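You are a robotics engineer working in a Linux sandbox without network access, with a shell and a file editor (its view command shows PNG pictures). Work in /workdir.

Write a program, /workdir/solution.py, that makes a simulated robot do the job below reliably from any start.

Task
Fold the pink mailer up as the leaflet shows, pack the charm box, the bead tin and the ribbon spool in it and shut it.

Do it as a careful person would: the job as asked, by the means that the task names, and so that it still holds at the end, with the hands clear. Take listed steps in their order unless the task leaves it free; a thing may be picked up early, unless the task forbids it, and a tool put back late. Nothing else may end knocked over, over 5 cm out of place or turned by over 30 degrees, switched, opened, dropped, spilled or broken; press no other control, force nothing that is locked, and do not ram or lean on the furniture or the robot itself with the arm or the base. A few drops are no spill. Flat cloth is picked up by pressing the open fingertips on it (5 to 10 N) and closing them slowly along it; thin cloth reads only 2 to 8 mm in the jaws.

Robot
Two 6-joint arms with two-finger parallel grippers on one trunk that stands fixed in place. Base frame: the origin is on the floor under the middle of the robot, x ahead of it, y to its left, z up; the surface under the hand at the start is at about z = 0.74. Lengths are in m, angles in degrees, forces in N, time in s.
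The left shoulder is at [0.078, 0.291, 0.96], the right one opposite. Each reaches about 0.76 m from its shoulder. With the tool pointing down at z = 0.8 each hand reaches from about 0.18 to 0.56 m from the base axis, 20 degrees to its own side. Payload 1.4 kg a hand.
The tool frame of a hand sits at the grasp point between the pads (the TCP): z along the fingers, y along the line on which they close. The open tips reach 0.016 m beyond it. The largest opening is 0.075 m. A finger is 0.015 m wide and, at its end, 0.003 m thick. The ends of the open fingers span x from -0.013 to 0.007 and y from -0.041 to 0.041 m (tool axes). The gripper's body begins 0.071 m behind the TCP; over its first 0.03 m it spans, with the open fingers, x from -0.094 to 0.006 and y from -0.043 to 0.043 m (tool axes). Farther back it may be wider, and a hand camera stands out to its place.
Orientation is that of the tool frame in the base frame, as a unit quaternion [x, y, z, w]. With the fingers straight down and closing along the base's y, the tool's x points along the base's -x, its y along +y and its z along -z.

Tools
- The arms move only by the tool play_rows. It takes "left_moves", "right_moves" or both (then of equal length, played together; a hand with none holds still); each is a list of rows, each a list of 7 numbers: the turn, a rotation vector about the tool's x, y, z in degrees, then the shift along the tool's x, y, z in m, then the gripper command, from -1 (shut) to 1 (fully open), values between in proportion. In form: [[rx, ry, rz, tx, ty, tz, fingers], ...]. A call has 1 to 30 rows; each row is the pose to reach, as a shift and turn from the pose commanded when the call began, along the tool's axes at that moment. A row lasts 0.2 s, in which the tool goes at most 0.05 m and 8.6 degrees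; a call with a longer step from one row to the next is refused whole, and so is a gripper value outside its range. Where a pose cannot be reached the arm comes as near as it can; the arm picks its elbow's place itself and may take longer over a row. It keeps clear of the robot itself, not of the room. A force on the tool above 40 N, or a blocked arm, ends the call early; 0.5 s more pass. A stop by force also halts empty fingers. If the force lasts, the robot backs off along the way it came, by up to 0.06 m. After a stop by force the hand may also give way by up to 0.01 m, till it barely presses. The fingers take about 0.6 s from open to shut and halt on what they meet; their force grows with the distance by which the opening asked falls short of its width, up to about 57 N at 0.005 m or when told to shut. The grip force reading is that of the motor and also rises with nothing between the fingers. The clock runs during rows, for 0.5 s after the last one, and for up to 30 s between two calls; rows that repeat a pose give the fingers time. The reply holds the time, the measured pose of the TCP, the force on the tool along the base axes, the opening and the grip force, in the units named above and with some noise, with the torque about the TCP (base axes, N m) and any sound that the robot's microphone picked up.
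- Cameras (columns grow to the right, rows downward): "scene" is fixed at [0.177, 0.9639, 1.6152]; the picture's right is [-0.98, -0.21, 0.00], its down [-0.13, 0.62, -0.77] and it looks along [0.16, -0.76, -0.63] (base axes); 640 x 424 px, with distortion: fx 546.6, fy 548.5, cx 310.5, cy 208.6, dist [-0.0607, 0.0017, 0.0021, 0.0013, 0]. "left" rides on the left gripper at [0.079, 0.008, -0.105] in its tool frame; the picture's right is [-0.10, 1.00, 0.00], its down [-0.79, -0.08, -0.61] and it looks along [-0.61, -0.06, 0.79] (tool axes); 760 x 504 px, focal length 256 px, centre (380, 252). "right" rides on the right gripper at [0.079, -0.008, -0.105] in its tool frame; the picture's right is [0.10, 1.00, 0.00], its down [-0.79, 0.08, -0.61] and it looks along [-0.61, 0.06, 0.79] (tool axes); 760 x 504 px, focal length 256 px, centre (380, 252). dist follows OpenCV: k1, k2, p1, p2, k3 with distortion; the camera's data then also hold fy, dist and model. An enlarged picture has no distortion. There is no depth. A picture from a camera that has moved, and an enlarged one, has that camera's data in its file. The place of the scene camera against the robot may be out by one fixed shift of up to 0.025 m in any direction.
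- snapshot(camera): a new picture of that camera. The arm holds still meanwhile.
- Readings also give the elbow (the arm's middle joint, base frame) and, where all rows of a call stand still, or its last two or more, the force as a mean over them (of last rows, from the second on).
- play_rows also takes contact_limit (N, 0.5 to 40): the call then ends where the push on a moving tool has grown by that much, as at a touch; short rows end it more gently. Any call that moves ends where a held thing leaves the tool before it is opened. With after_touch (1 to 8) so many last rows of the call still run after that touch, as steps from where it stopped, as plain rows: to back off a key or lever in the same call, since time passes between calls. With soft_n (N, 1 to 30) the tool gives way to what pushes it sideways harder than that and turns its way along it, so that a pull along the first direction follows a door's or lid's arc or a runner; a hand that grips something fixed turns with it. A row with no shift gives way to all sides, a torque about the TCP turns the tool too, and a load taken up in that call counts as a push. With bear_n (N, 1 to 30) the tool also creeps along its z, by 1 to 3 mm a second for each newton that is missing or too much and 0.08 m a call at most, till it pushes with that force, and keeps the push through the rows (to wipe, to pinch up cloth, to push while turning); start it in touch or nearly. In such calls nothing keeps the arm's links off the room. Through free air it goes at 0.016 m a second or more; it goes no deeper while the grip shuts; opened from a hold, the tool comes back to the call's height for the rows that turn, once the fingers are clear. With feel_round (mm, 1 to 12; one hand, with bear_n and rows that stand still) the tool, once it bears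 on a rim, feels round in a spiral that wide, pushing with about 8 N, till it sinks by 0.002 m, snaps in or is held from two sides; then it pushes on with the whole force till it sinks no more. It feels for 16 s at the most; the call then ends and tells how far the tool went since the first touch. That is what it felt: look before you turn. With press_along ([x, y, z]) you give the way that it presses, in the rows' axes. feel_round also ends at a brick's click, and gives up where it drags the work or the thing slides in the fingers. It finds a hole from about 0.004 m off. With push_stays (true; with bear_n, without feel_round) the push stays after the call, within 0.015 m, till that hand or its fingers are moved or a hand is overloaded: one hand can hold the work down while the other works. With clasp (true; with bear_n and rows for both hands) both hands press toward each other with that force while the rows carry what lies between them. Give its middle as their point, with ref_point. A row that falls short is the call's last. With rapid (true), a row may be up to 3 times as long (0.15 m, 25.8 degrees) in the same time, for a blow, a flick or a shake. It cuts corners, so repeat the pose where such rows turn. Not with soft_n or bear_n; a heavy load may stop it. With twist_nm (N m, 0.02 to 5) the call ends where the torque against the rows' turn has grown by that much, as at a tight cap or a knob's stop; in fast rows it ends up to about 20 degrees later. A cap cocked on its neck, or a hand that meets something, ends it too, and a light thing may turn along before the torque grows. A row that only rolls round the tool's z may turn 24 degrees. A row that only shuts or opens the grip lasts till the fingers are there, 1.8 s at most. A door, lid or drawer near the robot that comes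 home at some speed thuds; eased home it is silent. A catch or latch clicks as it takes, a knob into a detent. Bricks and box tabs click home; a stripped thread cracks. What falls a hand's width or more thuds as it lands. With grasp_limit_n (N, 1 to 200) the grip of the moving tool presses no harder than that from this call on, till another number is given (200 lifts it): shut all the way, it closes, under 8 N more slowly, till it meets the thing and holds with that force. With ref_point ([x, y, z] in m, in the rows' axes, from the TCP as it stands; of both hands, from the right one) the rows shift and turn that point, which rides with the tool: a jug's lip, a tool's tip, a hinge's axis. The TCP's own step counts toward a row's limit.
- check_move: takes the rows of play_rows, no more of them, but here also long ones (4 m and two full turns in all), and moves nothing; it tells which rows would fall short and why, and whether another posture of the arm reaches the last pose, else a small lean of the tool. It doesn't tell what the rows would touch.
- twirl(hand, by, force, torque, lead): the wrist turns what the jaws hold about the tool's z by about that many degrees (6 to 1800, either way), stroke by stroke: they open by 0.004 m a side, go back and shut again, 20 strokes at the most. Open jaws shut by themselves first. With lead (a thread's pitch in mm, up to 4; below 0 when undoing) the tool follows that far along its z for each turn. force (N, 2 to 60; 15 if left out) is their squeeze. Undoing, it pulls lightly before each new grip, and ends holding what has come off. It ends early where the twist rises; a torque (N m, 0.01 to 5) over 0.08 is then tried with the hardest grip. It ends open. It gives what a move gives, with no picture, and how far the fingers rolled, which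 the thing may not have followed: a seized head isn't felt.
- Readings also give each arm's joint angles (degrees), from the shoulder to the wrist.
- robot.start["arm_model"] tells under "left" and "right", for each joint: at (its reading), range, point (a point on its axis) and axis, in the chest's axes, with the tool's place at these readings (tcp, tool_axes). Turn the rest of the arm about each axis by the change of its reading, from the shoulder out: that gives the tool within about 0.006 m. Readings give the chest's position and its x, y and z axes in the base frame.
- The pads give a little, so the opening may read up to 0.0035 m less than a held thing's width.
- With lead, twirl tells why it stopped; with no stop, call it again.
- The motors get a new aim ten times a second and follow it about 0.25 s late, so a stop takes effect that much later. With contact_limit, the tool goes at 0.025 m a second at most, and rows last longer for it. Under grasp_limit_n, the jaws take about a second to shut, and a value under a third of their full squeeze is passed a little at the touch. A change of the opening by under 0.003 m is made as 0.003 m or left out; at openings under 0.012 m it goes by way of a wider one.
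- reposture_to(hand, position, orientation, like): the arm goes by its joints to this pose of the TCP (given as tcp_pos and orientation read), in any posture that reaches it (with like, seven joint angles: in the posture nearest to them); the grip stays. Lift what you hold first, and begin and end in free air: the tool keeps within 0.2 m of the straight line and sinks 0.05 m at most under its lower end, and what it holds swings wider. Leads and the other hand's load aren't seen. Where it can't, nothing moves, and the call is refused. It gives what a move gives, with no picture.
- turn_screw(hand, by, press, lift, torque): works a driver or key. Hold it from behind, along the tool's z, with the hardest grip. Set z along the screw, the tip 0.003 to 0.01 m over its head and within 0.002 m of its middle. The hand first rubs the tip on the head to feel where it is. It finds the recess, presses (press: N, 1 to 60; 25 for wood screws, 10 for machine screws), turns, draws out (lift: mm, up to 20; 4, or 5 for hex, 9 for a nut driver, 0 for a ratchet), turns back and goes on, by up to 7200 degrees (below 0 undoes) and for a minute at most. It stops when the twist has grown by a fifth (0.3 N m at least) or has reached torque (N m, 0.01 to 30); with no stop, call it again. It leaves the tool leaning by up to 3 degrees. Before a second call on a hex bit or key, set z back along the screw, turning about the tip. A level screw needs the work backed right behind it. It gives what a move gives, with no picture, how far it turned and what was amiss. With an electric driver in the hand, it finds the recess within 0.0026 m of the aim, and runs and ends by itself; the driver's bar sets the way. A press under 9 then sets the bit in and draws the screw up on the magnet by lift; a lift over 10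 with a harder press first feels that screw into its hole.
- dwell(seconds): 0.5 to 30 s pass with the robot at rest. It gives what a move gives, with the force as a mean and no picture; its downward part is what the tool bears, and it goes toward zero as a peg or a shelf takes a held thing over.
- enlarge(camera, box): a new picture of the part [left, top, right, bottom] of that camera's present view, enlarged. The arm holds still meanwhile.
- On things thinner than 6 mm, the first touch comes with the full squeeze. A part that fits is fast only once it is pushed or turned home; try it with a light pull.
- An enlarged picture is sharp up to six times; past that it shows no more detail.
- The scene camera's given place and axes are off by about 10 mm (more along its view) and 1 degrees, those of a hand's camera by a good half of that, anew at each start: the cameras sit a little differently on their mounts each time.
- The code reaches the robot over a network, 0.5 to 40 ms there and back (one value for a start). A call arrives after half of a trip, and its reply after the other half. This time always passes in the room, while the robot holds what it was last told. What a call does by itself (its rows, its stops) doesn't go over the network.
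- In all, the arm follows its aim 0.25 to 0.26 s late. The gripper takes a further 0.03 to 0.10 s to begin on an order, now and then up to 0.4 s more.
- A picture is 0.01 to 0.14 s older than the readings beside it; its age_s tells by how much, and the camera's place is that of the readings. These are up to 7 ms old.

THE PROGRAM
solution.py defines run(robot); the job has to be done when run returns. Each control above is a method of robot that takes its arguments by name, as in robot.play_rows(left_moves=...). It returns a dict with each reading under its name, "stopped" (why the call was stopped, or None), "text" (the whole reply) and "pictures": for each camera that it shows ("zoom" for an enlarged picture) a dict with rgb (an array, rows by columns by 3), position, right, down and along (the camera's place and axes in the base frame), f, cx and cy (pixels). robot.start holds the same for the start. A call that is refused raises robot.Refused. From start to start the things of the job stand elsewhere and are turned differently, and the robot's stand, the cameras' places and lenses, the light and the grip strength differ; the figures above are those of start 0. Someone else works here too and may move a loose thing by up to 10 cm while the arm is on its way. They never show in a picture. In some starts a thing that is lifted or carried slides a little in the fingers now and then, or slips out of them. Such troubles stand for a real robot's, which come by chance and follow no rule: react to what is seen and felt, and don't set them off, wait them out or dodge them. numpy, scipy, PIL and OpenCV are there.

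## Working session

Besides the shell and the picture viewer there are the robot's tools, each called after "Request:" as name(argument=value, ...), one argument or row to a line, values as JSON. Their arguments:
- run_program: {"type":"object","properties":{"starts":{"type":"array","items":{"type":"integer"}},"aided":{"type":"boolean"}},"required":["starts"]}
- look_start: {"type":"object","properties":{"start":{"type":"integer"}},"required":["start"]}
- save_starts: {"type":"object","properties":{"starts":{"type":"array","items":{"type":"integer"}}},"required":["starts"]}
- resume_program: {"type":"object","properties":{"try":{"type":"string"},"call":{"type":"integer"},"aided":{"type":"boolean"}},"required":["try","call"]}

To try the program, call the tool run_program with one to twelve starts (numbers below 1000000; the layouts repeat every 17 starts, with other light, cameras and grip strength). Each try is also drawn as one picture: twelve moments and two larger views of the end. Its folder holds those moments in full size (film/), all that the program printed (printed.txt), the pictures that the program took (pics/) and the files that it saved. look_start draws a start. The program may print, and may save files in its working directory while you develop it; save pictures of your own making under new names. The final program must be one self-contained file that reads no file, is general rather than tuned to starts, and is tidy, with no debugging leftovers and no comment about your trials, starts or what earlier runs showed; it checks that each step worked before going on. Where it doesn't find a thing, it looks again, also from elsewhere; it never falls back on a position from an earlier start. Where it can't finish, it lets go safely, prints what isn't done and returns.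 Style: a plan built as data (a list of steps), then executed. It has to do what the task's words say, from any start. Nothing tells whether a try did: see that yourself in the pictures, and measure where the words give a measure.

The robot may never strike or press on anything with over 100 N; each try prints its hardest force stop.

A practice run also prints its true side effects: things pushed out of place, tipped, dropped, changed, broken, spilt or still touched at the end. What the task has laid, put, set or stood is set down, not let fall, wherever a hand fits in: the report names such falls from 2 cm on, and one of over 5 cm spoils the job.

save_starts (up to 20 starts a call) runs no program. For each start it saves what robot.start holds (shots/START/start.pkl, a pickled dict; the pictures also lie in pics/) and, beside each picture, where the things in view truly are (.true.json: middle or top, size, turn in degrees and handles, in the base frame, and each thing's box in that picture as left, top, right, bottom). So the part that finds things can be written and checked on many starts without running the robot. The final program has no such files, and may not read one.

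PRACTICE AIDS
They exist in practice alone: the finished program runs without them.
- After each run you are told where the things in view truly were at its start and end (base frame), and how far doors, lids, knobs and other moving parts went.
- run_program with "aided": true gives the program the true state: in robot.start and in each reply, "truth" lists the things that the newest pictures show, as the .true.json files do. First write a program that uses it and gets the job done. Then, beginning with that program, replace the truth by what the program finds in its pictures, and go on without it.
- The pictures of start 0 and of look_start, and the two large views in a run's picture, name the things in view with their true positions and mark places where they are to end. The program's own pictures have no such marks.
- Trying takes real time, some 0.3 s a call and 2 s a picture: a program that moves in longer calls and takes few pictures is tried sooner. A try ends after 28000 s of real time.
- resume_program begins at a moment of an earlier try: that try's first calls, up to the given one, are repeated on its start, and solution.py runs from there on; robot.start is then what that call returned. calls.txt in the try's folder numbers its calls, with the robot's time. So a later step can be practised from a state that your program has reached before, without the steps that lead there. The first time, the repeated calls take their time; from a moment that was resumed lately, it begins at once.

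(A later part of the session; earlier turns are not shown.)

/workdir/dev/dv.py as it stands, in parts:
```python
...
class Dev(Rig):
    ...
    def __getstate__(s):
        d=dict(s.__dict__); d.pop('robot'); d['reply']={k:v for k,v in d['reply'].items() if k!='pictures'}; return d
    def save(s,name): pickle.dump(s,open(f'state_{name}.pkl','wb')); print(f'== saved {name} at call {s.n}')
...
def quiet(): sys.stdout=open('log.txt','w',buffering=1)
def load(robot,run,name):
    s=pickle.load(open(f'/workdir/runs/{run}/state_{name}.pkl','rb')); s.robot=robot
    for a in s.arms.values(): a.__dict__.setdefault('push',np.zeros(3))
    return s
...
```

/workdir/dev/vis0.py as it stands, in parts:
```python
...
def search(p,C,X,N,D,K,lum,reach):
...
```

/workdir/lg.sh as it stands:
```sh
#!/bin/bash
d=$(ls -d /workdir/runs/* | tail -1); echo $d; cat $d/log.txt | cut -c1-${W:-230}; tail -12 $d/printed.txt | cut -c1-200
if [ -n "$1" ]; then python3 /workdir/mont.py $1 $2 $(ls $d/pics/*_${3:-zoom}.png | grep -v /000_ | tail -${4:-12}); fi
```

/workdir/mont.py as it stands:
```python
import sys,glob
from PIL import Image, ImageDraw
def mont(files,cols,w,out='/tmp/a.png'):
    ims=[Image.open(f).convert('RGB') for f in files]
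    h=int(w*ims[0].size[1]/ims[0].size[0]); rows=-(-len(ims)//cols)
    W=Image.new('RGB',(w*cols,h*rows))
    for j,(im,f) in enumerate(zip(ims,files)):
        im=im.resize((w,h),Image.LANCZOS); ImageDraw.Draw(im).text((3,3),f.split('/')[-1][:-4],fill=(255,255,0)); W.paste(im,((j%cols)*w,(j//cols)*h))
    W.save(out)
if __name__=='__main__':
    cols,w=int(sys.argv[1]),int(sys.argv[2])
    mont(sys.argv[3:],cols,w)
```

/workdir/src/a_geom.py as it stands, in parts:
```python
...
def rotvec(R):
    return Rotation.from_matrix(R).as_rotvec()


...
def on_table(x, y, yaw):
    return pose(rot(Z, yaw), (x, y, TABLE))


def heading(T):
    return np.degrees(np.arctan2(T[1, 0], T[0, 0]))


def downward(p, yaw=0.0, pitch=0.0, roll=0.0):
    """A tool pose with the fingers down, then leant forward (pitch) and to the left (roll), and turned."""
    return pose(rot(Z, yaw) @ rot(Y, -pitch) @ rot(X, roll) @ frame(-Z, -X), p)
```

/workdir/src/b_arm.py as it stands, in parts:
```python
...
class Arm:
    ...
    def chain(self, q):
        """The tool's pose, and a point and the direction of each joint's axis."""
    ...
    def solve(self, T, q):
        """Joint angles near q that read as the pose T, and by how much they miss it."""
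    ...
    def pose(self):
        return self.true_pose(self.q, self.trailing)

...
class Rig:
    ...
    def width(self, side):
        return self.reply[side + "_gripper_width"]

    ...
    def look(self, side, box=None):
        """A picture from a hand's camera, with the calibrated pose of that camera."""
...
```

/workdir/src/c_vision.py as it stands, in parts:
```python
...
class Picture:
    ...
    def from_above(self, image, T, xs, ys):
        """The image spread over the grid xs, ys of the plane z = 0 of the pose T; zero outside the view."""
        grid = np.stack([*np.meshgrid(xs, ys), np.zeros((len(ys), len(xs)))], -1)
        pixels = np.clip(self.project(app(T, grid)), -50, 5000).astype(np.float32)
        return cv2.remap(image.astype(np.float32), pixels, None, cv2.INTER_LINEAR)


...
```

```bash
cd /workdir; cat > dev/fit_body.py <<'EOF'
import sys,re; sys.path.insert(0,'/workdir/dev')
from dv import *
st=pickle.load(open('/workdir/shots/3/start.pkl','rb'))
A={s:Arm(st,s) for s in SIDES}
def q_of(a,T):
    br=np.degrees(np.arctan2(*(T[:2,3]-a.points[0,:2])[::-1]))
    return a.solve(T,np.array([br*a.axes[0,2],30,100,50,90,0]))[0]
def links(a,T):
    q=q_of(a,T); _,p,ax=a.chain(q); return p
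P=[];H=[]
for G0,G1,f,t in pickle.load(open('/workdir/runs/015_start3/plate.pkl','rb')):
    m=re.search(r"row 3 \(row 3: the arm would meet the robot's body; short by ([\d.]+) m and 0.0",t)
    if m and 'row 2' not in t:
        T=pose(None,(float(m[1]),0,0))@G1; P.append((T,f,links(A['right'],T)))
for L,G0,G1,f,t in pickle.load(open('/workdir/runs/015_start3/arms.pkl','rb')):
    m=re.match(r"right hand would fall short: row 4 \(row 4: the arm would meet the other arm; short by ([\d.]+) m and 0.0",t)
    if m and 'left' not in t:
        T=pose(None,(0,-float(m[1]),0))@G1; H.append((L,T,f,links(A['left'],L),links(A['right'],T)))
print(len(P),len(H)); pickle.dump((P,H),open('/tmp/body.pkl','wb'))
for T,f,p in P[:40]:
    pts=app(T,[(0,0,.016),(-.044,0,-.086),(.079,0,-.105),(-.044,0,-.167)])
    print(f,np.round(pts[:,[0,2]].ravel(),3),np.round(p[3:5,[0,2]].ravel(),3),np.round(T[0,:3],2))
EOF
python3 dev/fit_body.py
```

```text
485 733
1.0 [0.183 0.806 0.245 0.889 0.127 0.924 0.259 0.961] [0.265 1.034 0.297 0.957] [-0.98 -0.02 -0.18]
-1.0 [0.302 0.805 0.311 0.864 0.193 0.824 0.286 0.898] [0.263 0.968 0.323 0.91 ] [-0.91 -0.28  0.31]
1.0 [0.27  0.738 0.294 0.83  0.185 0.855 0.282 0.905] [0.262 0.975 0.316 0.915] [-0.86  0.49  0.14]
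-1.0 [0.221 0.763 0.232 0.874 0.277 0.835 0.252 0.946] [0.247 1.019 0.28  0.949] [ 0.33 -0.91 -0.25]
-1.0 [0.294 0.758 0.312 0.865 0.191 0.848 0.293 0.94 ] [0.27  1.009 0.328 0.952] [-0.95 -0.23  0.23]
-1.0 [0.227 0.832 0.203 0.938 0.099 0.874 0.157 0.999] [0.131 1.058 0.176 1.023] [-0.75 -0.34  0.56]
-1.0 [0.237 0.76  0.219 0.863 0.193 0.87  0.199 0.941] [0.194 1.014 0.217 0.947] [-0.18 -0.95  0.25]
1.0 [0.199 0.81  0.202 0.921 0.084 0.893 0.174 0.996] [0.172 1.07  0.19  0.997] [-0.91  0.22  0.36]
1.0 [0.211 0.815 0.219 0.924 0.181 0.873 0.216 0.991] [0.192 1.056 0.24  1.009] [-0.31 -0.95  0.05]
1.0 [0.17  0.863 0.182 0.954 0.062 0.924 0.159 1.013] [0.173 1.075 0.171 0.991] [-0.93  0.22  0.28]
1.0 [0.191 0.809 0.222 0.906 0.104 0.924 0.215 0.984] [0.204 1.056 0.253 0.988] [-0.95  0.29  0.1 ]
-1.0 [0.312 0.757 0.281 0.856 0.195 0.776 0.236 0.908] [0.224 0.98  0.267 0.915] [-0.61  0.55  0.56]
-1.0 [0.229 0.816 0.229 0.866 0.179 0.95  0.217 0.925] [0.238 0.986 0.235 0.903] [-0.38 -0.91  0.16]
1.0 [0.222 0.79  0.229 0.859 0.249 0.931 0.24  0.929] [0.26  0.994 0.26  0.91 ] [ 0.14 -0.98 -0.14]
1.0 [0.328 0.753 0.275 0.809 0.194 0.804 0.214 0.85 ] [0.218 0.923 0.23  0.845] [-0.54 -0.37  0.76]
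1.0 [0.193 0.815 0.249 0.903 0.167 0.95  0.268 0.981] [0.285 1.052 0.306 0.971] [-0.7   0.67 -0.24]
1.0 [0.312 0.764 0.262 0.846 0.172 0.762 0.201 0.884] [0.194 0.957 0.225 0.89 ] [-0.61  0.24  0.75]
-1.0 [0.303 0.8   0.31  0.877 0.193 0.836 0.284 0.923] [0.235 0.975 0.31  0.951] [-0.91 -0.28  0.32]
1.0 [0.198 0.857 0.215 0.95  0.162 0.99  0.212 1.029] [0.219 1.101 0.233 1.022] [-0.43 -0.9   0.03]
1.0 [0.195 0.844 0.224 0.947 0.127 0.92  0.221 1.017] [0.21  1.089 0.259 1.022] [-0.78 -0.62  0.05]
1.0 [0.256 0.8   0.219 0.861 0.233 0.942 0.195 0.928] [0.207 0.997 0.214 0.915] [ 0.16 -0.94  0.29]
1.0 [0.177 0.842 0.221 0.924 0.099 0.948 0.221 0.99 ] [0.199 1.058 0.249 1.006] [-0.99  0.12 -0.  ]
-1.0 [0.261 0.826 0.225 0.928 0.131 0.873 0.172 0.99 ] [0.146 1.053 0.197 1.01 ] [-0.67 -0.37  0.65]
-1.0 [0.206 0.816 0.197 0.926 0.085 0.886 0.16  0.998] [0.146 1.069 0.186 1.008] [-0.84  0.29  0.46]
-1.0 [0.338 0.783 0.265 0.848 0.195 0.775 0.192 0.877] [0.18  0.944 0.208 0.893] [-0.43 -0.06  0.9 ]
-1.0 [0.303 0.788 0.303 0.886 0.183 0.856 0.271 0.951] [0.275 1.024 0.297 0.947] [-0.92  0.03  0.4 ]
-1.0 [0.337 0.814 0.28  0.908 0.193 0.821 0.214 0.956] [0.191 1.016 0.232 0.978] [-0.58 -0.06  0.81]
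1.0 [0.187 0.856 0.223 0.932 0.11  0.972 0.22  1.   ] [0.24  1.066 0.243 0.982] [-0.91 -0.41  0.04]
1.0 [0.204 0.841 0.206 0.928 0.239 0.832 0.216 0.967] [0.187 1.034 0.249 0.984] [ 0.25 -0.96 -0.13]
1.0 [0.198 0.739 0.224 0.817 0.12  0.859 0.217 0.887] [0.233 0.955 0.238 0.871] [-0.84 -0.54  0.1 ]
1.0 [0.209 0.851 0.181 0.947 0.1   0.934 0.139 1.015] [0.102 1.077 0.169 1.036] [-0.58  0.62  0.53]
-1.0 [0.212 0.824 0.223 0.895 0.169 0.962 0.217 0.965] [0.207 1.038 0.256 0.97 ] [-0.43  0.9   0.07]
-1.0 [0.204 0.833 0.219 0.921 0.114 0.946 0.203 0.993] [0.213 1.064 0.224 0.983] [-0.82 -0.53  0.21]
1.0 [0.187 0.805 0.213 0.909 0.091 0.899 0.2   0.984] [0.182 1.052 0.222 0.998] [-0.96 -0.23  0.16]
-1.0 [0.339 0.799 0.271 0.878 0.196 0.781 0.2   0.912] [0.178 0.974 0.219 0.933] [-0.47  0.14  0.87]
1.0 [0.327 0.854 0.237 0.919 0.201 0.811 0.161 0.939] [0.148 1.003 0.174 0.958] [-0.15  0.3   0.94]
-1.0 [0.193 0.804 0.244 0.88  0.124 0.888 0.25  0.938] [0.262 1.011 0.289 0.932] [-0.99 -0.14 -0.08]
-1.0 [0.251 0.824 0.207 0.873 0.128 0.9   0.153 0.917] [0.165 0.984 0.167 0.9  ] [-0.54 -0.52  0.66]
1.0 [0.204 0.847 0.179 0.946 0.212 0.973 0.17  1.026] [0.168 1.099 0.191 1.027] [ 0.29 -0.95  0.12]
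-1.0 [0.191 0.784 0.239 0.848 0.135 0.909 0.247 0.912] [0.244 0.985 0.286 0.913] [-0.86  0.5  -0.1 ]
```

```bash
cd /workdir; cat > dev/fit_body2.py <<'EOF'
import sys,re; sys.path.insert(0,'/workdir/dev')
from dv import *
P,H=pickle.load(open('/tmp/body.pkl','rb'))
TP=np.array([p[0] for p in P]); FP=np.array([p[1] for p in P]); LP=np.array([p[2] for p in P])
TL=np.array([p[0] for p in H]); TR=np.array([p[1] for p in H]); FH=np.array([p[2] for p in H]); LL=np.array([p[3] for p in H]); LR=np.array([p[4] for p in H])
# spheres: x,y,z,r ; kind: 0 single, 1 mirrored, 2 finger (mirrored, moves), 3 camera (y flips by side)
S0=[(-.003,.002,.01,.008,2),(-.008,.004,-.015,.012,2),(-.02,.006,-.04,.018,2),(-.045,.01,-.06,.022,2),
(-.015,.022,-.09,.025,1),(-.073,.022,-.09,.025,1),(-.044,0,-.11,.04,0),(-.044,0,-.15,.04,0),(-.044,0,-.19,.04,0),
(.09,.012,-.115,.025,1),(.075,.012,-.125,.025,1),(.03,0,-.12,.015,0)]
K=[s[4] for s in S0]; v0=np.r_[np.array([s[:4] for s in S0]).ravel(),.04,.04,.035,.16,.84,.88]
def spheres(v,T,f,L):
    S=v[:4*len(K)].reshape(-1,4); C=[];R=[]
    for s,k in zip(S,K):
        for m in ((1,) if k==0 else (1,-1)):
            c=np.tile(s[:3],(len(T),1)); 
            if k==0: c[:,1]=0
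            if k==2: c[:,1]+=(f+1)*.01875
            c[:,1]*=m; C.append(np.einsum('nij,nj->ni',T[:,:3,:3],c)+T[:,:3,3]); R.append(s[3])
    e=v[4*len(K):]
    C+=[L[:,4],L[:,3],.8*L[:,3]+.2*L[:,2]]; R+=list(e[:3])
    return np.stack(C,1),np.array(R)
def res(v):
    C,R=spheres(v,TP,FP,LP); x0,z0,z1=v[-3:]
    dx=np.maximum(C[...,0]-x0,0); dz=np.maximum(np.maximum(z0-C[...,2],C[...,2]-z1),0)
    r1=(np.hypot(dx,dz)-R).min(1)
    A,Ra=spheres(v,TL,FH[:,0],LL); B,Rb=spheres(v,TR,FH[:,1],LR)
    r2=(np.linalg.norm(A[:,:,None]-B[:,None],axis=3)-Ra[:,None]-Rb[None]).reshape(len(A),-1).min(1)
    return np.r_[r1,r2,(v-v0)*0.15]
v=v0
for fs in (0.01,0.004,0.002):
    f=least_squares(res,v,loss='soft_l1',f_scale=fs,max_nfev=30); v=f.x
    r=f.fun*1000; print(np.percentile(r[:len(P)],[2,10,50,90,98]).round(1),np.percentile(r[len(P):len(P)+len(H)],[2,10,50,90,98]).round(1))
print(np.c_[v[:4*len(K)].reshape(-1,4)*1000,K].round(0)); print((v[4*len(K):]*1000).round(0))
EOF
time python3 dev/fit_body2.py
```

```text
[-12.3  -5.7  -2.3   2.1  12.7] [-12.6  -7.8   1.1   9.3  16. ]
[-12.2  -5.6  -2.1   2.1  12.7] [-12.5  -7.7   1.2   9.5  16.5]
[-12.2  -5.6  -1.7   2.4  12.7] [-12.4  -7.7   1.2   9.6  16.8]
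[[ -11.   21.   32.    6.    2.]
 [ -11.   18.   -6.    6.    2.]
 [  12.   13.  -36.    3.    2.]
 [ -61.   55.  -23.    5.    2.]
 [  -7.   96.  -78.  -26.    1.]
 [-141.   82.  -76.  -18.    1.]
 [  -9.   -0. -122.   14.    0.]
 [ -37.   -0. -147.   36.    0.]
 [ -58.   -0. -174.    5.    0.]
 [ 125.   63.  -99.    0.    1.]
 [  37.   68. -113.  -25.    1.]
 [  54.   -0.  -36.    2.    0.]]
[ 48.  33.  57. 177. 739. 865.]
real	1m1.889s
user	0m56.220s
sys	0m10.736s
```

```bash
cd /workdir; cat > solution.py <<'EOF'
import sys,time,re; sys.path.insert(0,'/workdir/dev')
from dv import *
def rows(a,Ts,f):
    S=[inv(a.command)@T for T in Ts]
    return [[*np.degrees(rotvec(T[:3,:3])).tolist(),*T[:3,3].tolist(),float(f)] for T in S]
def run(robot):
    quiet(); b=load(robot,'007_start3','cal'); a=b.arms['right']; l=b.arms['left']
    P,H=pickle.load(open('/workdir/dev/body.pkl','rb')); P2=[];H2=[]
    for T,f,k in P:
        G=lambda d:pose(None,(-d,0,0))@T
        r=robot.check_move(right_moves=rows(a,[downward((.42,-.2,.9)),G(T[0,3]-.44)]+[G(d*.0013) for d in range(-1,27)],f))
        m=re.search(r"\(row (\d+): the arm would meet the robot's body",r['text'])
        if m and int(m[1])>3: P2.append((G((int(m[1])-4.5)*.0013),f))
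    for L,T,f,_,_ in H:
        G=lambda d:pose(None,(0,d,0))@T
        r=robot.check_move(left_moves=rows(l,[downward((.4,.2,.9))]+[L]*29,f[0]),right_moves=rows(a,[downward((.42,-.35,.9)),G(-.05)]+[G(d*.0013) for d in range(-1,27)],f[1]))
        m=re.search(r"\(row (\d+): the arm would meet the other",r['text'])
        if m and int(m[1])>3 and 'left' not in r['text']: H2.append((L,G((int(m[1])-4.5)*.0013),f,int(m[1])))
    print(len(P2),len(H2),np.bincount([h[-1] for h in H2]))
    # finger to finger, finger to plate
    for f in (-1,1):
      for nm,L,G in (('tips',downward((.42,0,.85),-90,80),lambda d:downward((.42,-d,.85),90,80)),):
        ds=np.arange(0.09,0.02,-0.0025)
        r=robot.check_move(left_moves=rows(l,[L]*(len(ds)+1),f),right_moves=rows(a,[G(.15)]+[G(d) for d in ds],f)); print(nm,f,r['text'])
    pickle.dump((P2,H2),open('fine.pkl','wb'))
EOF
cp /tmp/body.pkl dev/body.pkl
```

```text
(no output)
```

Request:
resume_program(
  try="007_start3",
  call=67,
  aided=true,
)

```text
start 3: the program ran to its end; ended at 87 s after 1220 calls; force stops 0; side effects: none; picture: runs/016_start3/film.png
truly, at the start (base frame, m): pink mailer middle [0.344, -0.135, 0.741], turned -83.0 degrees; charm box middle [0.335, 0.172, 0.752], turned -99.0 degrees; pink mailer inside top [0.348, -0.134, 0.743], turned -83.0 degrees; bead tin middle [0.422, 0.152, 0.752], turned -113.0 degrees; ribbon spool middle [0.51, 0.132, 0.752], turned -88.0 degrees; pink mailer front wall middle [0.255, -0.146, 0.741], turned to 0.0 degrees (shut 90.0, open 0.0); order tray middle [0.422, 0.152, 0.744], turned -103.0 degrees; pink mailer left outer wall middle [0.329, -0.01, 0.741], turned to -0.0 degrees (shut 90.0, open 0.0); pink mailer left front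 ear middle [0.242, -0.03, 0.741], turned to -0.0 degrees (shut 90.0, open 0.0); pink mailer back wall middle [0.434, -0.123, 0.741], turned to -0.0 degrees (shut 90.0, open 0.0); pink mailer left inner wall middle [0.321, 0.058, 0.741], turned to 0.0 degrees (shut 90.0, open 0.0); pink mailer right outer wall middle [0.36, -0.259, 0.741], turned to -0.0 degrees (shut 90.0, open 0.0); pink mailer right front ear middle [0.27, -0.261, 0.741], turned to -0.0 degrees (shut 90.0, open 0.0); pink mailer left wall top middle [0.325, 0.024, 0.741], turned to 0.0 degrees (shut 90.0, open 0.0); pink mailer left back ear middle [0.419, -0.008, 0.741], turned to 0.0 degrees (shut 90.0, open 0.0); pink mailer right back ear middle [0.447, -0.239, 0.741], turned to 0.0 degrees (shut 90.0, open 0.0)
truly, at the end (base frame, m): pink mailer middle [0.344, -0.135, 0.741], turned -83.0 degrees; charm box middle [0.335, 0.172, 0.752], turned -99.0 degrees; pink mailer inside top [0.348, -0.134, 0.743], turned -83.0 degrees; bead tin middle [0.422, 0.152, 0.752], turned -113.0 degrees; ribbon spool middle [0.51, 0.132, 0.752], turned -88.0 degrees; pink mailer right inner wall middle [0.368, -0.327, 0.741], turned to 0.0 degrees (shut 90.0, open 0.0); pink mailer right wall top middle [0.364, -0.293, 0.741], turned to 0.0 degrees (shut 90.0, open 0.0); pink mailer right front ear middle [0.27, -0.261, 0.741], turned to -0.0 degrees (shut 90.0, open 0.0); pink mailer right outer wall middle [0.36, -0.259, 0.741], turned to -0.0 degrees (shut 90.0, open 0.0); pink mailer right back ear middle [0.447, -0.239, 0.741], turned to 0.0 degrees (shut 90.0, open 0.0); order tray middle [0.422, 0.152, 0.744], turned -103.0 degrees; pink mailer front wall middle [0.255, -0.146, 0.741], turned to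 0.0 degrees (shut 90.0, open 0.0); pink mailer left inner wall middle [0.321, 0.058, 0.741], turned to 0.0 degrees (shut 90.0, open 0.0); heart block middle [0.51, -0.585, 0.756], turned -82.0 degrees; pink mailer right lid wing middle [0.536, -0.217, 0.741], turned to 0.0 degrees (shut 90.0, open 0.0); pink mailer back wall middle [0.434, -0.123, 0.741], turned to -0.0 degrees (shut 90.0, open 0.0)
truly, parts that move: pink mailer front wall turns from 90 (shut) to 0 (open) degrees: 0 at the start, 0 to 0 on the way, 0 at the end; pink mailer left outer wall turns from 90 (shut) to 0 (open) degrees: -0 at the start, -0 to -0 on the way, -0 at the end; pink mailer left front ear turns from 90 (shut) to 0 (open) degrees: -0 at the start, -0 to -0 on the way, -0 at the end; pink mailer back wall turns from 90 (shut) to 0 (open) degrees: -0 at the start, -0 to -0 on the way, -0 at the end; pink mailer left inner wall turns from 90 (shut) to 0 (open) degrees: 0 at the start, 0 to 0 on the way, 0 at the end; pink mailer right outer wall turns from 90 (shut) to 0 (open) degrees: -0 at the start, -0 to -0 on the way, -0 at the end; pink mailer right front ear turns from 90 (shut) to 0 (open) degrees: -0 at the start, -0 to -0 on the way, -0 at the end; pink mailer left wall top turns from 90 (shut) to 0 (open) degrees: 0 at the start, 0 to 0 on the way, 0 at the end
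```

```bash
cd /workdir; W=400 ./lg.sh
```

```text
/workdir/runs/016_start3
483 684 [  0   0   0   0   5  42 140 216 191  60  19   6   3   1   0   0   0   0   0   0   1]
tips -1 every row is in reach
tips 1 every row is in reach
```

```bash
cd /workdir; cat > dev/fit_body3.py <<'EOF'
import sys,re; sys.path.insert(0,'/workdir/dev')
from dv import *
st=pickle.load(open('/workdir/shots/3/start.pkl','rb'))
A={s:Arm(st,s) for s in SIDES}
def links(a,T):
    br=np.degrees(np.arctan2(*(T[:2,3]-a.points[0,:2])[::-1]))
    q=a.solve(T,np.array([br*a.axes[0,2],30,100,50,90,0]))[0]; return a.chain(q)[1]
P,H=pickle.load(open('/workdir/runs/016_start3/fine.pkl','rb'))
TP=np.array([p[0] for p in P]); FP=np.array([p[1] for p in P]); LP=np.array([links(A['right'],T) for T in TP])
TL=np.array([p[0] for p in H]); TR=np.array([p[1] for p in H]); FH=np.array([p[2] for p in H])
LL=np.array([links(A['left'],T) for T in TL]); LR=np.array([links(A['right'],T) for T in TR])
pickle.dump((TP,FP,LP,TL,TR,FH,LL,LR),open('/workdir/dev/body2.pkl','wb'))
# plate: look at support in direction -x as function of direction in the tool frame
d=-TP[:,0,:3]
for name,pt in (('cam',(.079,-.008,-.105)),):
    c=np.einsum('nij,j->ni',TP[:,:3,:3],pt)+TP[:,:3,3]
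    m=(d[:,0]>0.5)&(c[:,2]<0.86)
    o=np.argsort(c[m,2])
    for i in np.nonzero(m)[0][o][::3]: print(np.round(c[i,[0,2]]*1000),np.round(d[i],2))
print()
c=np.einsum('nij,j->ni',TP[:,:3,:3],(-.044,0,-.086))+TP[:,:3,3]
m=(d[:,0]<0.2)
for i in np.nonzero(m)[0][np.argsort(c[m,2])][::3]: print(np.round(c[i,[0,2]]*1000),np.round(d[i],2),FP[i])
EOF
python3 dev/fit_body3.py
```

```text
[152. 749.] [ 0.54 -0.56 -0.62]
[163. 765.] [ 0.61 -0.24 -0.75]
[180. 777.] [ 0.69 -0.7  -0.17]
[190. 782.] [ 0.53 -0.08 -0.85]
[191. 789.] [ 0.61  0.11 -0.79]
[188. 797.] [ 0.96 -0.01 -0.29]
[190. 802.] [ 0.63 -0.05 -0.78]
[191. 809.] [ 0.65 -0.4  -0.65]
[188. 812.] [ 0.72 -0.66 -0.21]
[189. 815.] [ 0.78 -0.54 -0.32]
[189. 816.] [ 0.66 -0.69 -0.29]
[189. 818.] [ 0.91  0.28 -0.31]
[181. 821.] [0.66 0.75 0.02]
[186. 824.] [ 0.88 -0.46 -0.09]
[186. 827.] [ 0.57  0.73 -0.38]
[192. 829.] [ 0.73  0.34 -0.59]
[191. 830.] [ 0.69  0.47 -0.55]
[186. 833.] [ 0.92  0.4  -0.03]
[189. 834.] [ 0.91 -0.25 -0.33]
[191. 837.] [ 0.59 -0.41 -0.7 ]
[189. 841.] [ 0.95  0.01 -0.32]
[181. 842.] [0.84 0.5  0.22]
[183. 845.] [ 0.99 -0.06 -0.11]
[191. 846.] [ 0.67 -0.21 -0.71]
[185. 847.] [ 0.93 -0.35 -0.05]
[190. 848.] [ 0.65  0.24 -0.72]
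[182. 851.] [ 0.69  0.63 -0.36]
[186. 852.] [ 0.71 -0.58 -0.4 ]
[191. 853.] [ 0.67  0.14 -0.73]
[188. 855.] [ 0.58 -0.64 -0.5 ]
[184. 856.] [ 0.81  0.48 -0.32]
[173. 858.] [ 0.72 -0.65 -0.27]
[176. 859.] [ 0.91  0.13 -0.39]
[135. 860.] [ 0.65 -0.7  -0.28]

[251. 782.] [-0.36  0.65 -0.67] -1.0
[246. 800.] [ 0.02  0.78 -0.63] -1.0
[225. 833.] [-0.18  0.98  0.09] 1.0
[217. 837.] [ 0.04  1.   -0.04] -1.0
[206. 843.] [ 0.13  0.89 -0.44] -1.0
[199. 848.] [ 0.    0.83 -0.55] 1.0
[223. 852.] [ 0.18  0.98 -0.01] 1.0
[229. 857.] [-0.7   0.69 -0.19] 1.0
[228. 860.] [-0.44  0.89 -0.15] -1.0
[206. 865.] [ 0.06  0.7  -0.72] -1.0
[223. 868.] [0.   0.96 0.27] 1.0
[208. 877.] [-0.33  0.74 -0.59] -1.0
[193. 879.] [-0.04  0.72 -0.69] -1.0
[222. 887.] [-0.52  0.79  0.31] 1.0
[204. 895.] [ 0.03  0.92 -0.39] -1.0
[184. 899.] [ 0.1   0.65 -0.75] -1.0
[214. 903.] [-0.51  0.68 -0.53] -1.0
[217. 906.] [ 0.07 -0.99  0.14] 1.0
[212. 916.] [-0.35  0.87 -0.35] 1.0
[205. 917.] [ 0.04  0.98 -0.17] -1.0
[195. 919.] [-0.13  0.96 -0.23] 1.0
[191. 921.] [-0.56  0.63 -0.55] -1.0
[203. 928.] [-0.25  0.96  0.13] 1.0
[201. 929.] [-0.01  0.98 -0.18] 1.0
[174. 940.] [-0.14  0.9  -0.4 ] -1.0
[176. 946.] [-0.29  0.95 -0.12] 1.0
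[205. 948.] [0.12 0.99 0.06] 1.0
[153. 958.] [-0.04  0.89 -0.45] -1.0
[172. 966.] [ 0.19  0.94 -0.29] 1.0
```

```bash
cd /workdir; cat > dev/fit_body4.py <<'EOF'
import sys,re; sys.path.insert(0,'/workdir/dev')
from dv import *
TP,FP,LP,TL,TR,FH,LL,LR=pickle.load(open('/workdir/dev/body2.pkl','rb'))
# capsules a,b,r ; kind 0 single, 1 mirrored, 2 finger, 3 camera (flips with side)
S0=[((-.003,.002,.012),(-.003,.006,-.06),.005,2),((-.008,.002,.0),(-.07,.008,-.06),.008,2),((-.07,.015,-.075),(-.01,.015,-.075),.012,2),
((-.015,-.03,-.09),(-.015,.03,-.09),.02,0),((-.073,-.03,-.09),(-.073,.03,-.09),.02,0),((-.044,0,-.10),(-.044,0,-.17),.035,0),
((.088,-.008,-.113),(.088,.008,-.113),.025,3),((-.02,0,-.13),(.08,0,-.13),.012,3)]
K=[s[3] for s in S0]; v0=np.r_[np.array([[*s[0],*s[1],s[2]] for s in S0]).ravel(),.035,.035,.035,.03,.03,.155,.79,.85]
def caps(v,T,f,L,sg):
    S=v[:7*len(K)].reshape(-1,7); C=[];R=[]
    for s,k in zip(S,K):
        for m in ((1,-1) if k in(1,2) else (sg,) if k==3 else (1,)):
            c=np.tile(s[:6].reshape(2,3),(len(T),1,1))
            if k==2: c[:,:,1]+=(f[:,None]+1)*.01875
            c[:,:,1]*=m; C.append(np.einsum('nij,nkj->nki',T[:,:3,:3],c)+T[:,None,:3,3]); R.append(s[6])
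    e=v[7*len(K):]
    n=np.cross(L[:,2]-L[:,1],L[:,3]-L[:,2]); n/=np.linalg.norm(n,axis=1,keepdims=True)
    ax5=L[:,4]-L[:,5]; ax5-=T[:,:3,2]*(ax5*T[:,:3,2]).sum(1,keepdims=True); ax5/=np.linalg.norm(ax5,axis=1,keepdims=True)
    C+=[np.stack([L[:,4],L[:,4]-ax5*e[3]],1),np.stack([L[:,3]+n*(e[4]-.02),L[:,3]-n*(e[4]-.02)],1),np.stack([L[:,3],L[:,2]],1)]; R+=list(e[:3])
    return np.stack(C,1),np.array(R)
def segd(A,B):
    p,q=A[:,:,None,0],B[:,None,:,0]; u=A[:,:,None,1]-p; w=B[:,None,:,1]-q; r=p-q
    a=(u*u).sum(-1)+1e-10;e=(w*w).sum(-1)+1e-10;b=(u*w).sum(-1);c=(u*r).sum(-1);f=(w*r).sum(-1)
    s=np.clip((b*f-c*e)/(a*e-b*b+1e-14),0,1); t=np.clip((b*s+f)/e,0,1); s=np.clip((b*t-c)/a,0,1)
    return np.linalg.norm(r+u*s[...,None]-w*t[...,None],axis=-1)
tt=np.linspace(0,1,7)[:,None]
def res(v,who=False):
    C,R=caps(v,TP,FP,LP,-1); x0,z0,z1=v[-3:]
    C=C[:,:,:1]*(1-tt)+C[:,:,1:]*tt
    dx=np.maximum(C[...,0]-x0,0); dz=np.maximum(np.maximum(z0-C[...,2],C[...,2]-z1),0)
    r1=np.hypot(dx,dz).min(2)-R
    A,Ra=caps(v,TL,FH[:,0],LL,1); B,Rb=caps(v,TR,FH[:,1],LR,-1)
    r2=(segd(A,B)-Ra[:,None]-Rb[None]).reshape(len(A),-1)
    if who: return r1.argmin(1),np.r_[r2.argmin(1)//len(R),r2.argmin(1)%len(R)]
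    return np.r_[r1.min(1),r2.min(1),(v-v0)*0.08]
v=v0
for fs in (0.01,0.003,0.0015):
    f=least_squares(res,v,loss='soft_l1',f_scale=fs,max_nfev=25,x_scale=0.01); v=f.x
    r=f.fun*1000; print(np.percentile(r[:len(TP)],[2,10,50,90,98]).round(1),np.percentile(r[len(TP):len(TP)+len(TL)],[2,10,50,90,98]).round(1),flush=True)
print(np.c_[v[:7*len(K)].reshape(-1,7)*1000,K].round(0)); print((v[7*len(K):]*1000).round(0))
for w in res(v,True): print(np.bincount(w))
np.save('/tmp/v.npy',v)
EOF
time python3 dev/fit_body4.py
```

```text
[-1.5 -0.9 -0.9 -0.4  1.3] [-5.8 -3.1 -0.3  3.8  8.6]
[-1.3 -0.7 -0.7 -0.4  0.7] [-5.  -2.3  0.   4.2  9.1]
[-1.3 -0.7 -0.7 -0.4  0.7] [-5.  -2.3  0.   4.2  9.1]
[[  63.  -52.   96.   19.   29.  -56.    1.    2.]
 [  43.   40.   40.  -94.   19.  -61.    1.    2.]
 [ -90.   30.  -70.   21.   24.  -55.    1.    2.]
 [  -9.  -50.  -92.  -17.  126.  -43.    1.    0.]
 [ -92.  -68.  -66.  -98.   54.  -68.    1.    0.]
 [ -51.    6. -107.  -47.   34. -164.    1.    0.]
 [  94.  -17.    4.   89.   -3. -140.    0.    3.]
 [ -57.  -31. -140.  117.   29. -104.    0.    3.]]
[ 29.  49.  24. -33.  20. 175. 773. 849.]
[  7   1 150  62  19  25  46  27   4  54  79   4   5]
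[ 55  61 123 107  94  75 125 191  28  63  57 346  43]
real	1m49.781s
user	1m39.236s
sys	0m15.071s
```

```bash
cd /workdir; cat > dev/layouts.py <<'EOF'
import sys,json; sys.path.insert(0,'/workdir/dev')
from dv import *
LAY=[]
for i in range(17):
    d={}
    for f in glob.glob(f'/workdir/shots/{i}/pics/*.true.json'):
        for t in json.load(open(f)): d[t['name']]=t
    m=d['pink mailer']; M=on_table(*m['centre'][:2],m['yaw']+90); LAY.append((M,d))
if __name__=='__main__':
    ims=[]
    for i,(M,d) in enumerate(LAY):
        t=d.get('order tray'); 
        print(i,np.round(M[:2,3],3),round(heading(M)),'tray',t and (t['centre'][:2],t['yaw']+90),'in M',t and np.round(app(inv(M),t['centre'])[:2],3),[ (n,x['centre'][:2]) for n,x in d.items() if 'mailer' not in n and n not in('order tray','charm box','bead tin','ribbon spool')][:2])
        st=pickle.load(open(f'/workdir/shots/{i}/start.pkl','rb')); p=Picture(st['pictures']['scene'])
        xs=np.arange(0.95,0.0,-0.003); ys=np.arange(0.45,-0.7,-0.003)
        im=p.from_above(p.rgb,on_table(0,0,0),xs,ys).transpose(1,0,2).astype(np.uint8).copy()
        px=lambda P:np.c_[(0.45-P[:,1])/0.003,(0.95-P[:,0])/0.003].astype(np.int32)
        cv2.polylines(im,[px(app(M,np.c_[OUTLINE,0*OUTLINE[:,0]]))],True,(255,255,0))
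        cv2.polylines(im,[px(np.array([(0.16,.45),(0.16,-.45)]))],False,(255,0,0))
        for y in(.3,-.3): cv2.circle(im,tuple(px(np.array([(0.06,y)]))[0].tolist()),int(.53/.003),(0,255,0))
        cv2.putText(im,str(i),(3,20),0,.7,(255,255,255),2); ims.append(im)
    ims+=[ims[0]*0]*3
    cv2.imwrite('/tmp/a.png',np.vstack([np.hstack(ims[k:k+5]) for k in range(0,20,5)])[...,::-1])
EOF
python3 dev/layouts.py
```

```text
Traceback (most recent call last):
  File "/workdir/dev/layouts.py", line 7, in <module>
    for t in json.load(open(f)): d[t['name']]=t
                                   ~^^^^^^^^
TypeError: string indices must be integers, not 'str'
```

View /tmp/a.png

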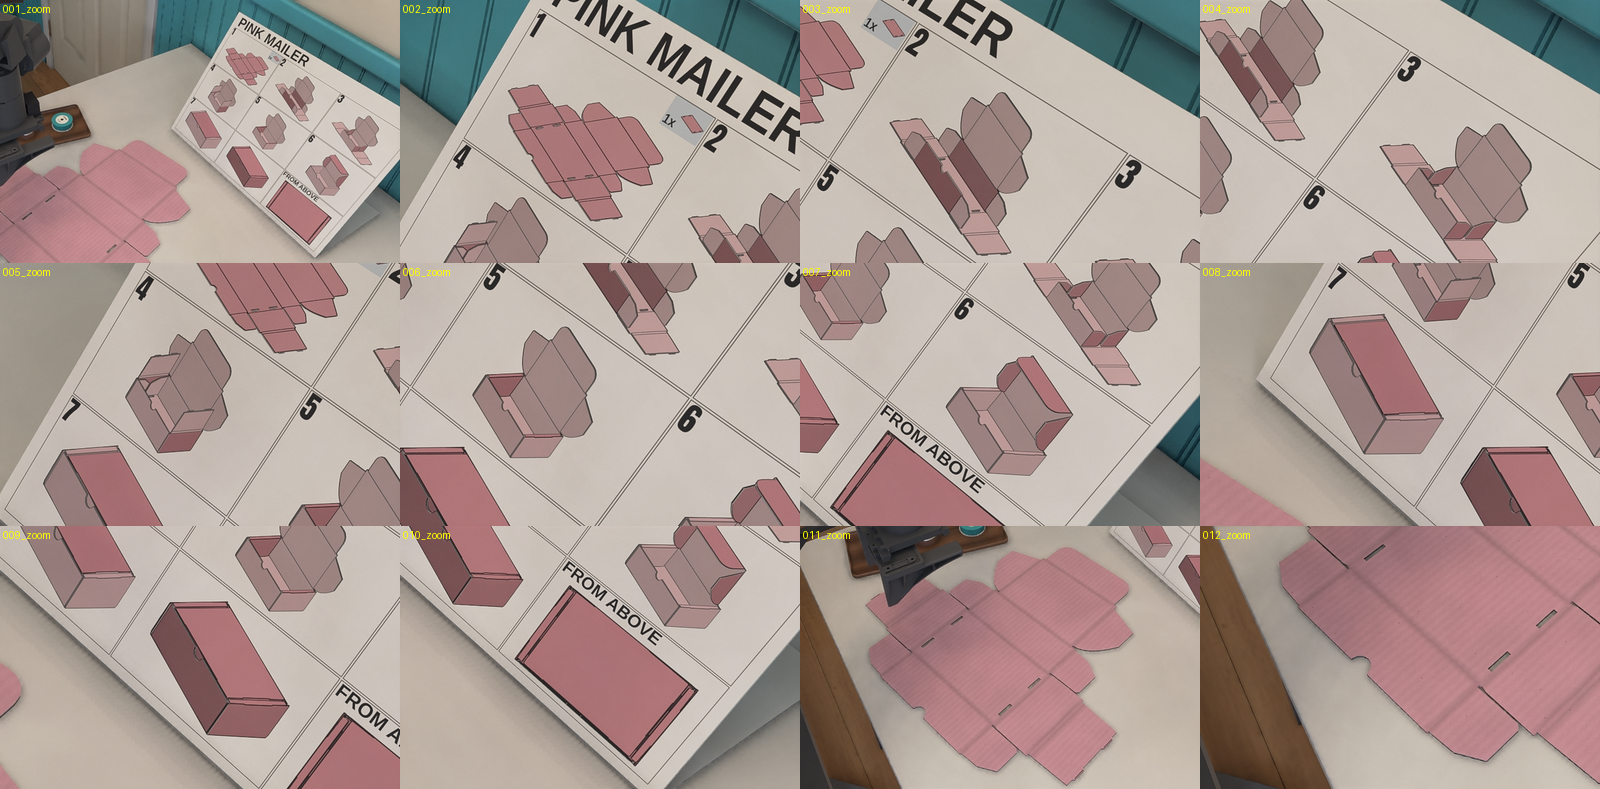

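```bash
cd /workdir; sed -i "s/for t in json.load(open(f)): /for t in json.load(open(f))['things']: /" dev/layouts.py; python3 dev/layouts.py
```

```text
0 [ 0.296 -0.156] -8 tray ([0.372, 0.225], 5.0) in M [0.022 0.388] []
1 [ 0.409 -0.252] 27 tray ([0.466, 0.11], 5.0) in M [0.215 0.297] []
2 [ 0.325 -0.088] -32 tray None in M None []
3 [ 0.344 -0.135] 7 tray ([0.422, 0.152], -13.0) in M [0.112 0.275] []
4 [ 0.441 -0.286] -29 tray None in M None []
5 [ 0.421 -0.225] -24 tray None in M None []
6 [ 0.297 -0.157] -7 tray ([0.34, 0.211], -6.0) in M [-0.002  0.37 ] []
7 [ 0.389 -0.14 ] 5 tray ([0.392, 0.172], 6.0) in M [0.03  0.311] []
8 [ 0.428 -0.105] 25 tray ([0.445, 0.246], -4.0) in M [0.164 0.311] []
9 [ 0.285 -0.196] 5 tray ([0.356, 0.168], -15.0) in M [0.102 0.356] []
10 [ 0.352 -0.097] -17 tray ([0.363, 0.201], 173.0) in M [-0.077  0.288] []
11 [ 0.421 -0.144] 16 tray ([0.464, 0.154], -12.0) in M [0.123 0.275] []
12 [ 0.434 -0.154] -30 tray None in M None []
13 [ 0.325 -0.124] -15 tray ([0.337, 0.195], 1.0) in M [-0.071  0.311] []
14 [ 0.275 -0.115] -37 tray None in M None []
15 [ 0.35  -0.231] 5 tray None in M None []
16 [ 0.284 -0.196] -17 tray ([0.355, 0.154], 3.0) in M [-0.034  0.355] []
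```

View /tmp/a.png

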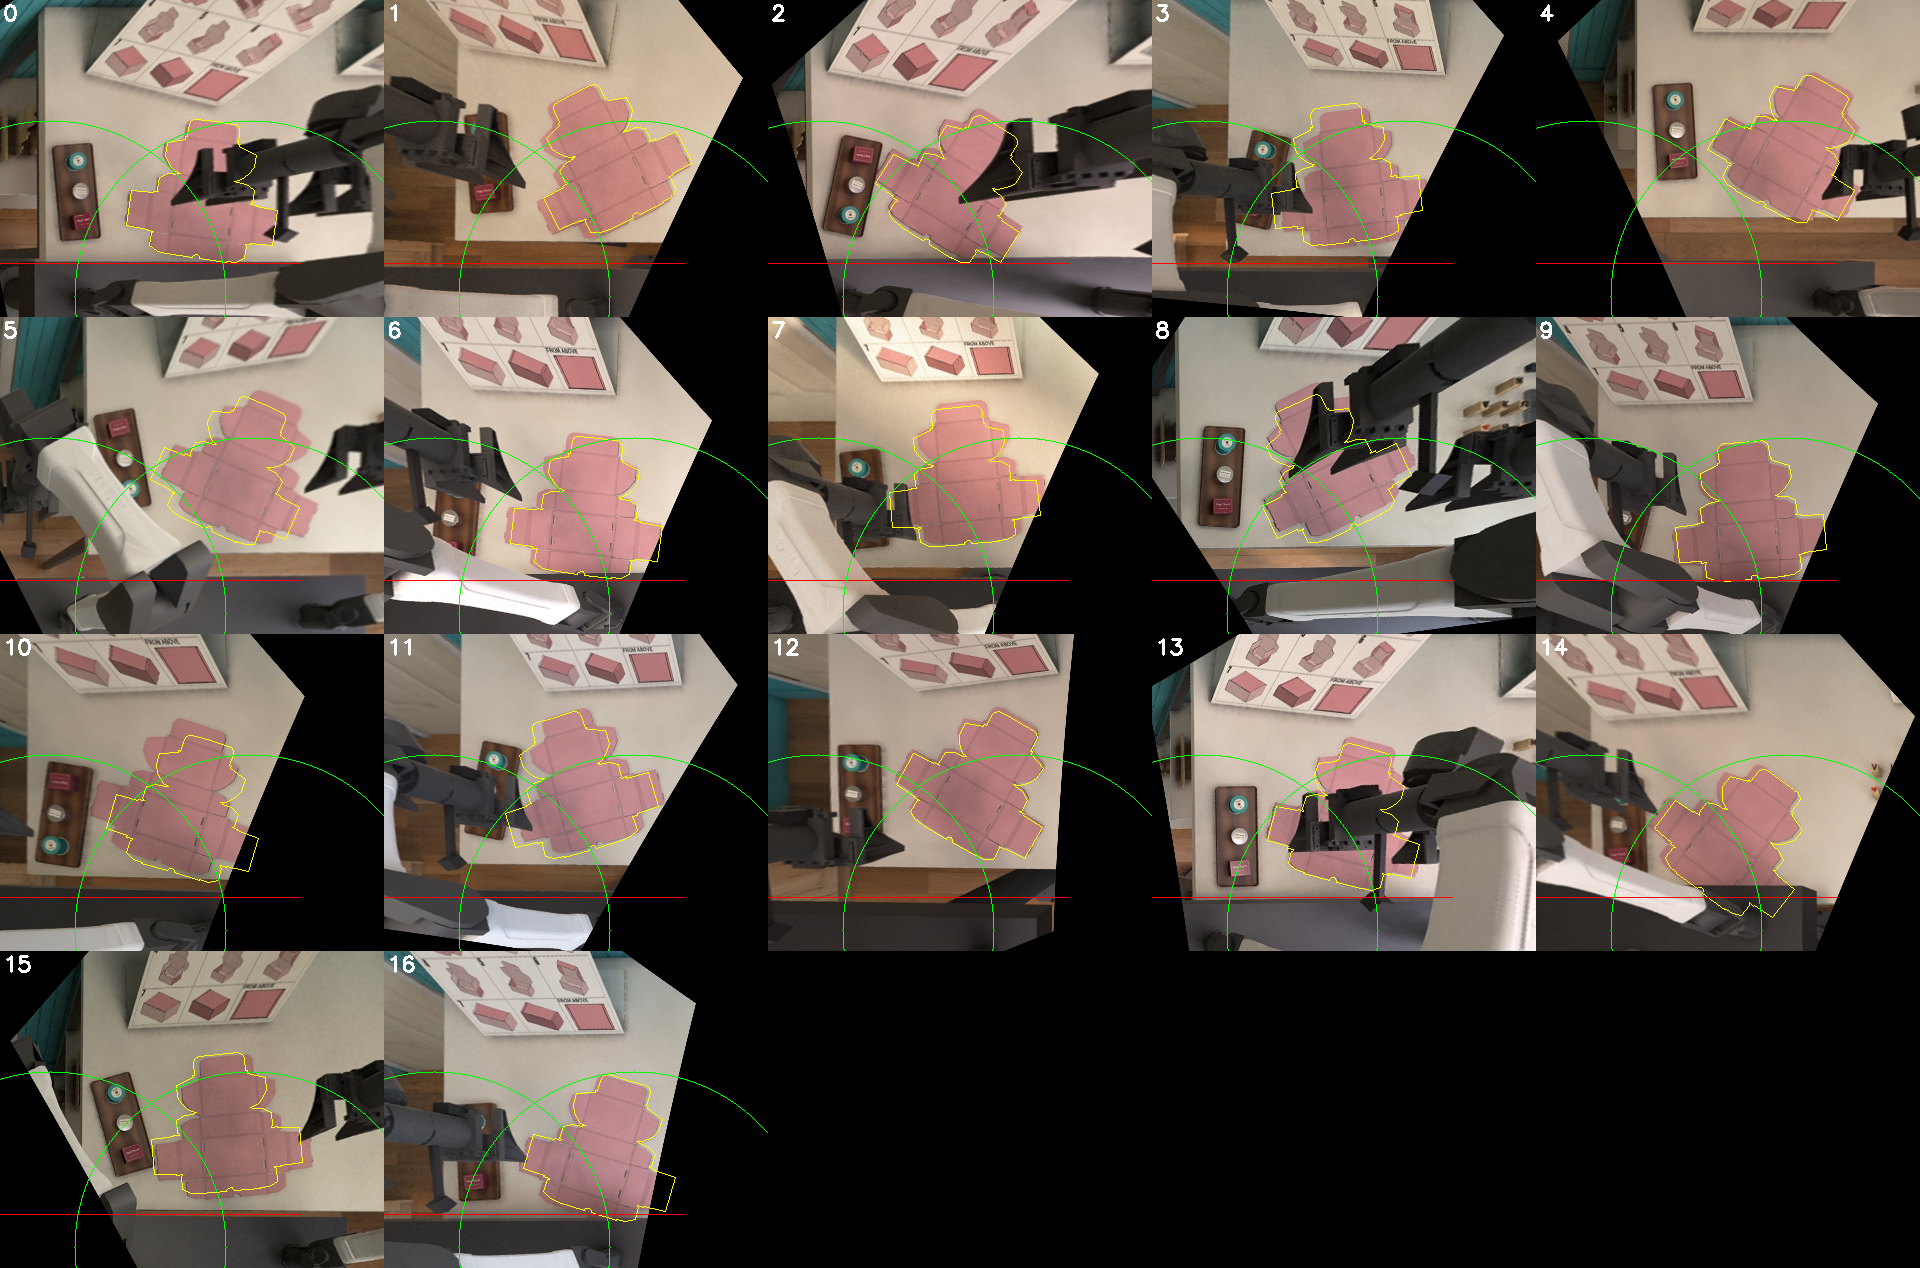

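```bash
cd /workdir; cat > solution.py <<'EOF'
import sys,time,re; sys.path.insert(0,'/workdir/dev')
from dv import *
def run(robot):
    quiet(); b=load(robot,'007_start3','cal'); a=b.arms['right']; l=b.arms['left']
    # left camera looks along -y, level
    L=downward((0.42,0.16,0.92),-90,52); b.go('left',L,opening=0.075); out=[]
    for yaw,op in ((0,0.075),(45,0.075),(90,0.075),(90,0),(-45,0),(-90,0.04)):
        b.go('right',downward((0.40,-0.12,0.85),yaw),opening=op,linger=3)
        p=b.look('left',[230,110,530,310]); out.append((p,a.pose,b.width('right')))
    pickle.dump(out,open('hand.pkl','wb'))
EOF
```

```text
(no output)
```

Request:
resume_program(
  try="007_start3",
  call=67,
  aided=true,
)

```text
start 3: the program ran to its end; ended at 99 s after 13 calls; force stops 0; side effects: none; picture: runs/017_start3/film.png
truly, at the start (base frame, m): pink mailer middle [0.344, -0.135, 0.741], turned -83.0 degrees; charm box middle [0.335, 0.172, 0.752], turned -99.0 degrees; pink mailer inside top [0.348, -0.134, 0.743], turned -83.0 degrees; bead tin middle [0.422, 0.152, 0.752], turned -113.0 degrees; ribbon spool middle [0.51, 0.132, 0.752], turned -88.0 degrees; pink mailer front wall middle [0.255, -0.146, 0.741], turned to 0.0 degrees (shut 90.0, open 0.0); order tray middle [0.422, 0.152, 0.744], turned -103.0 degrees; pink mailer left outer wall middle [0.329, -0.01, 0.741], turned to -0.0 degrees (shut 90.0, open 0.0); pink mailer left front ear middle [0.242, -0.03, 0.741], turned to -0.0 degrees (shut 90.0, open 0.0); pink mailer back wall middle [0.434, -0.123, 0.741], turned to -0.0 degrees (shut 90.0, open 0.0); pink mailer left inner wall middle [0.321, 0.058, 0.741], turned to 0.0 degrees (shut 90.0, open 0.0); pink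 mailer right outer wall middle [0.36, -0.259, 0.741], turned to -0.0 degrees (shut 90.0, open 0.0); pink mailer right front ear middle [0.27, -0.261, 0.741], turned to -0.0 degrees (shut 90.0, open 0.0); pink mailer left wall top middle [0.325, 0.024, 0.741], turned to 0.0 degrees (shut 90.0, open 0.0); pink mailer left back ear middle [0.419, -0.008, 0.741], turned to 0.0 degrees (shut 90.0, open 0.0); pink mailer right back ear middle [0.447, -0.239, 0.741], turned to 0.0 degrees (shut 90.0, open 0.0)
truly, at the end (base frame, m): pink mailer middle [0.344, -0.135, 0.741], turned -83.0 degrees; charm box middle [0.335, 0.172, 0.752], turned -99.0 degrees; pink mailer inside top [0.348, -0.134, 0.743], turned -83.0 degrees; bead tin middle [0.422, 0.152, 0.752], turned -113.0 degrees; pink mailer back wall middle [0.434, -0.123, 0.741], turned to -0.0 degrees (shut 90.0, open 0.0); pink mailer left back ear middle [0.419, -0.008, 0.741], turned to 0.0 degrees (shut 90.0, open 0.0); pink mailer lid middle [0.523, -0.113, 0.741], turned to -0.0 degrees (shut 90.0, open 0.0); pink mailer right back ear middle [0.447, -0.239, 0.741], turned to 0.0 degrees (shut 90.0, open 0.0); pink mailer left outer wall middle [0.329, -0.01, 0.741], turned to -0.0 degrees (shut 90.0, open 0.0); order tray middle [0.422, 0.152, 0.744], turned -103.0 degrees; pink mailer right outer wall middle [0.36, -0.259, 0.741], turned to -0.0 degrees (shut 90.0, open 0.0); pink mailer left lid wing middle [0.51, -0.008, 0.741], turned to 0.0 degrees (shut 90.0, open 0.0); pink mailer front wall middle [0.255, -0.146, 0.741], turned to 0.0 degrees (shut 90.0, open 0.0); pink mailer left wall top middle [0.325, 0.024, 0.741], turned to 0.0 degrees (shut 90.0, open 0.0); pink mailer right lid wing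 middle [0.536, -0.217, 0.741], turned to 0.0 degrees (shut 90.0, open 0.0); pink mailer right wall top middle [0.364, -0.293, 0.741], turned to 0.0 degrees (shut 90.0, open 0.0)
truly, parts that move: pink mailer front wall turns from 90 (shut) to 0 (open) degrees: 0 at the start, 0 to 0 on the way, 0 at the end; pink mailer left outer wall turns from 90 (shut) to 0 (open) degrees: -0 at the start, -0 to -0 on the way, -0 at the end; pink mailer left front ear turns from 90 (shut) to 0 (open) degrees: -0 at the start, -0 to -0 on the way, -0 at the end; pink mailer back wall turns from 90 (shut) to 0 (open) degrees: -0 at the start, -0 to -0 on the way, -0 at the end; pink mailer left inner wall turns from 90 (shut) to 0 (open) degrees: 0 at the start, 0 to 0 on the way, 0 at the end; pink mailer right outer wall turns from 90 (shut) to 0 (open) degrees: -0 at the start, -0 to -0 on the way, -0 at the end; pink mailer right front ear turns from 90 (shut) to 0 (open) degrees: -0 at the start, -0 to -0 on the way, -0 at the end; pink mailer left wall top turns from 90 (shut) to 0 (open) degrees: 0 at the start, 0 to 0 on the way, 0 at the end
```

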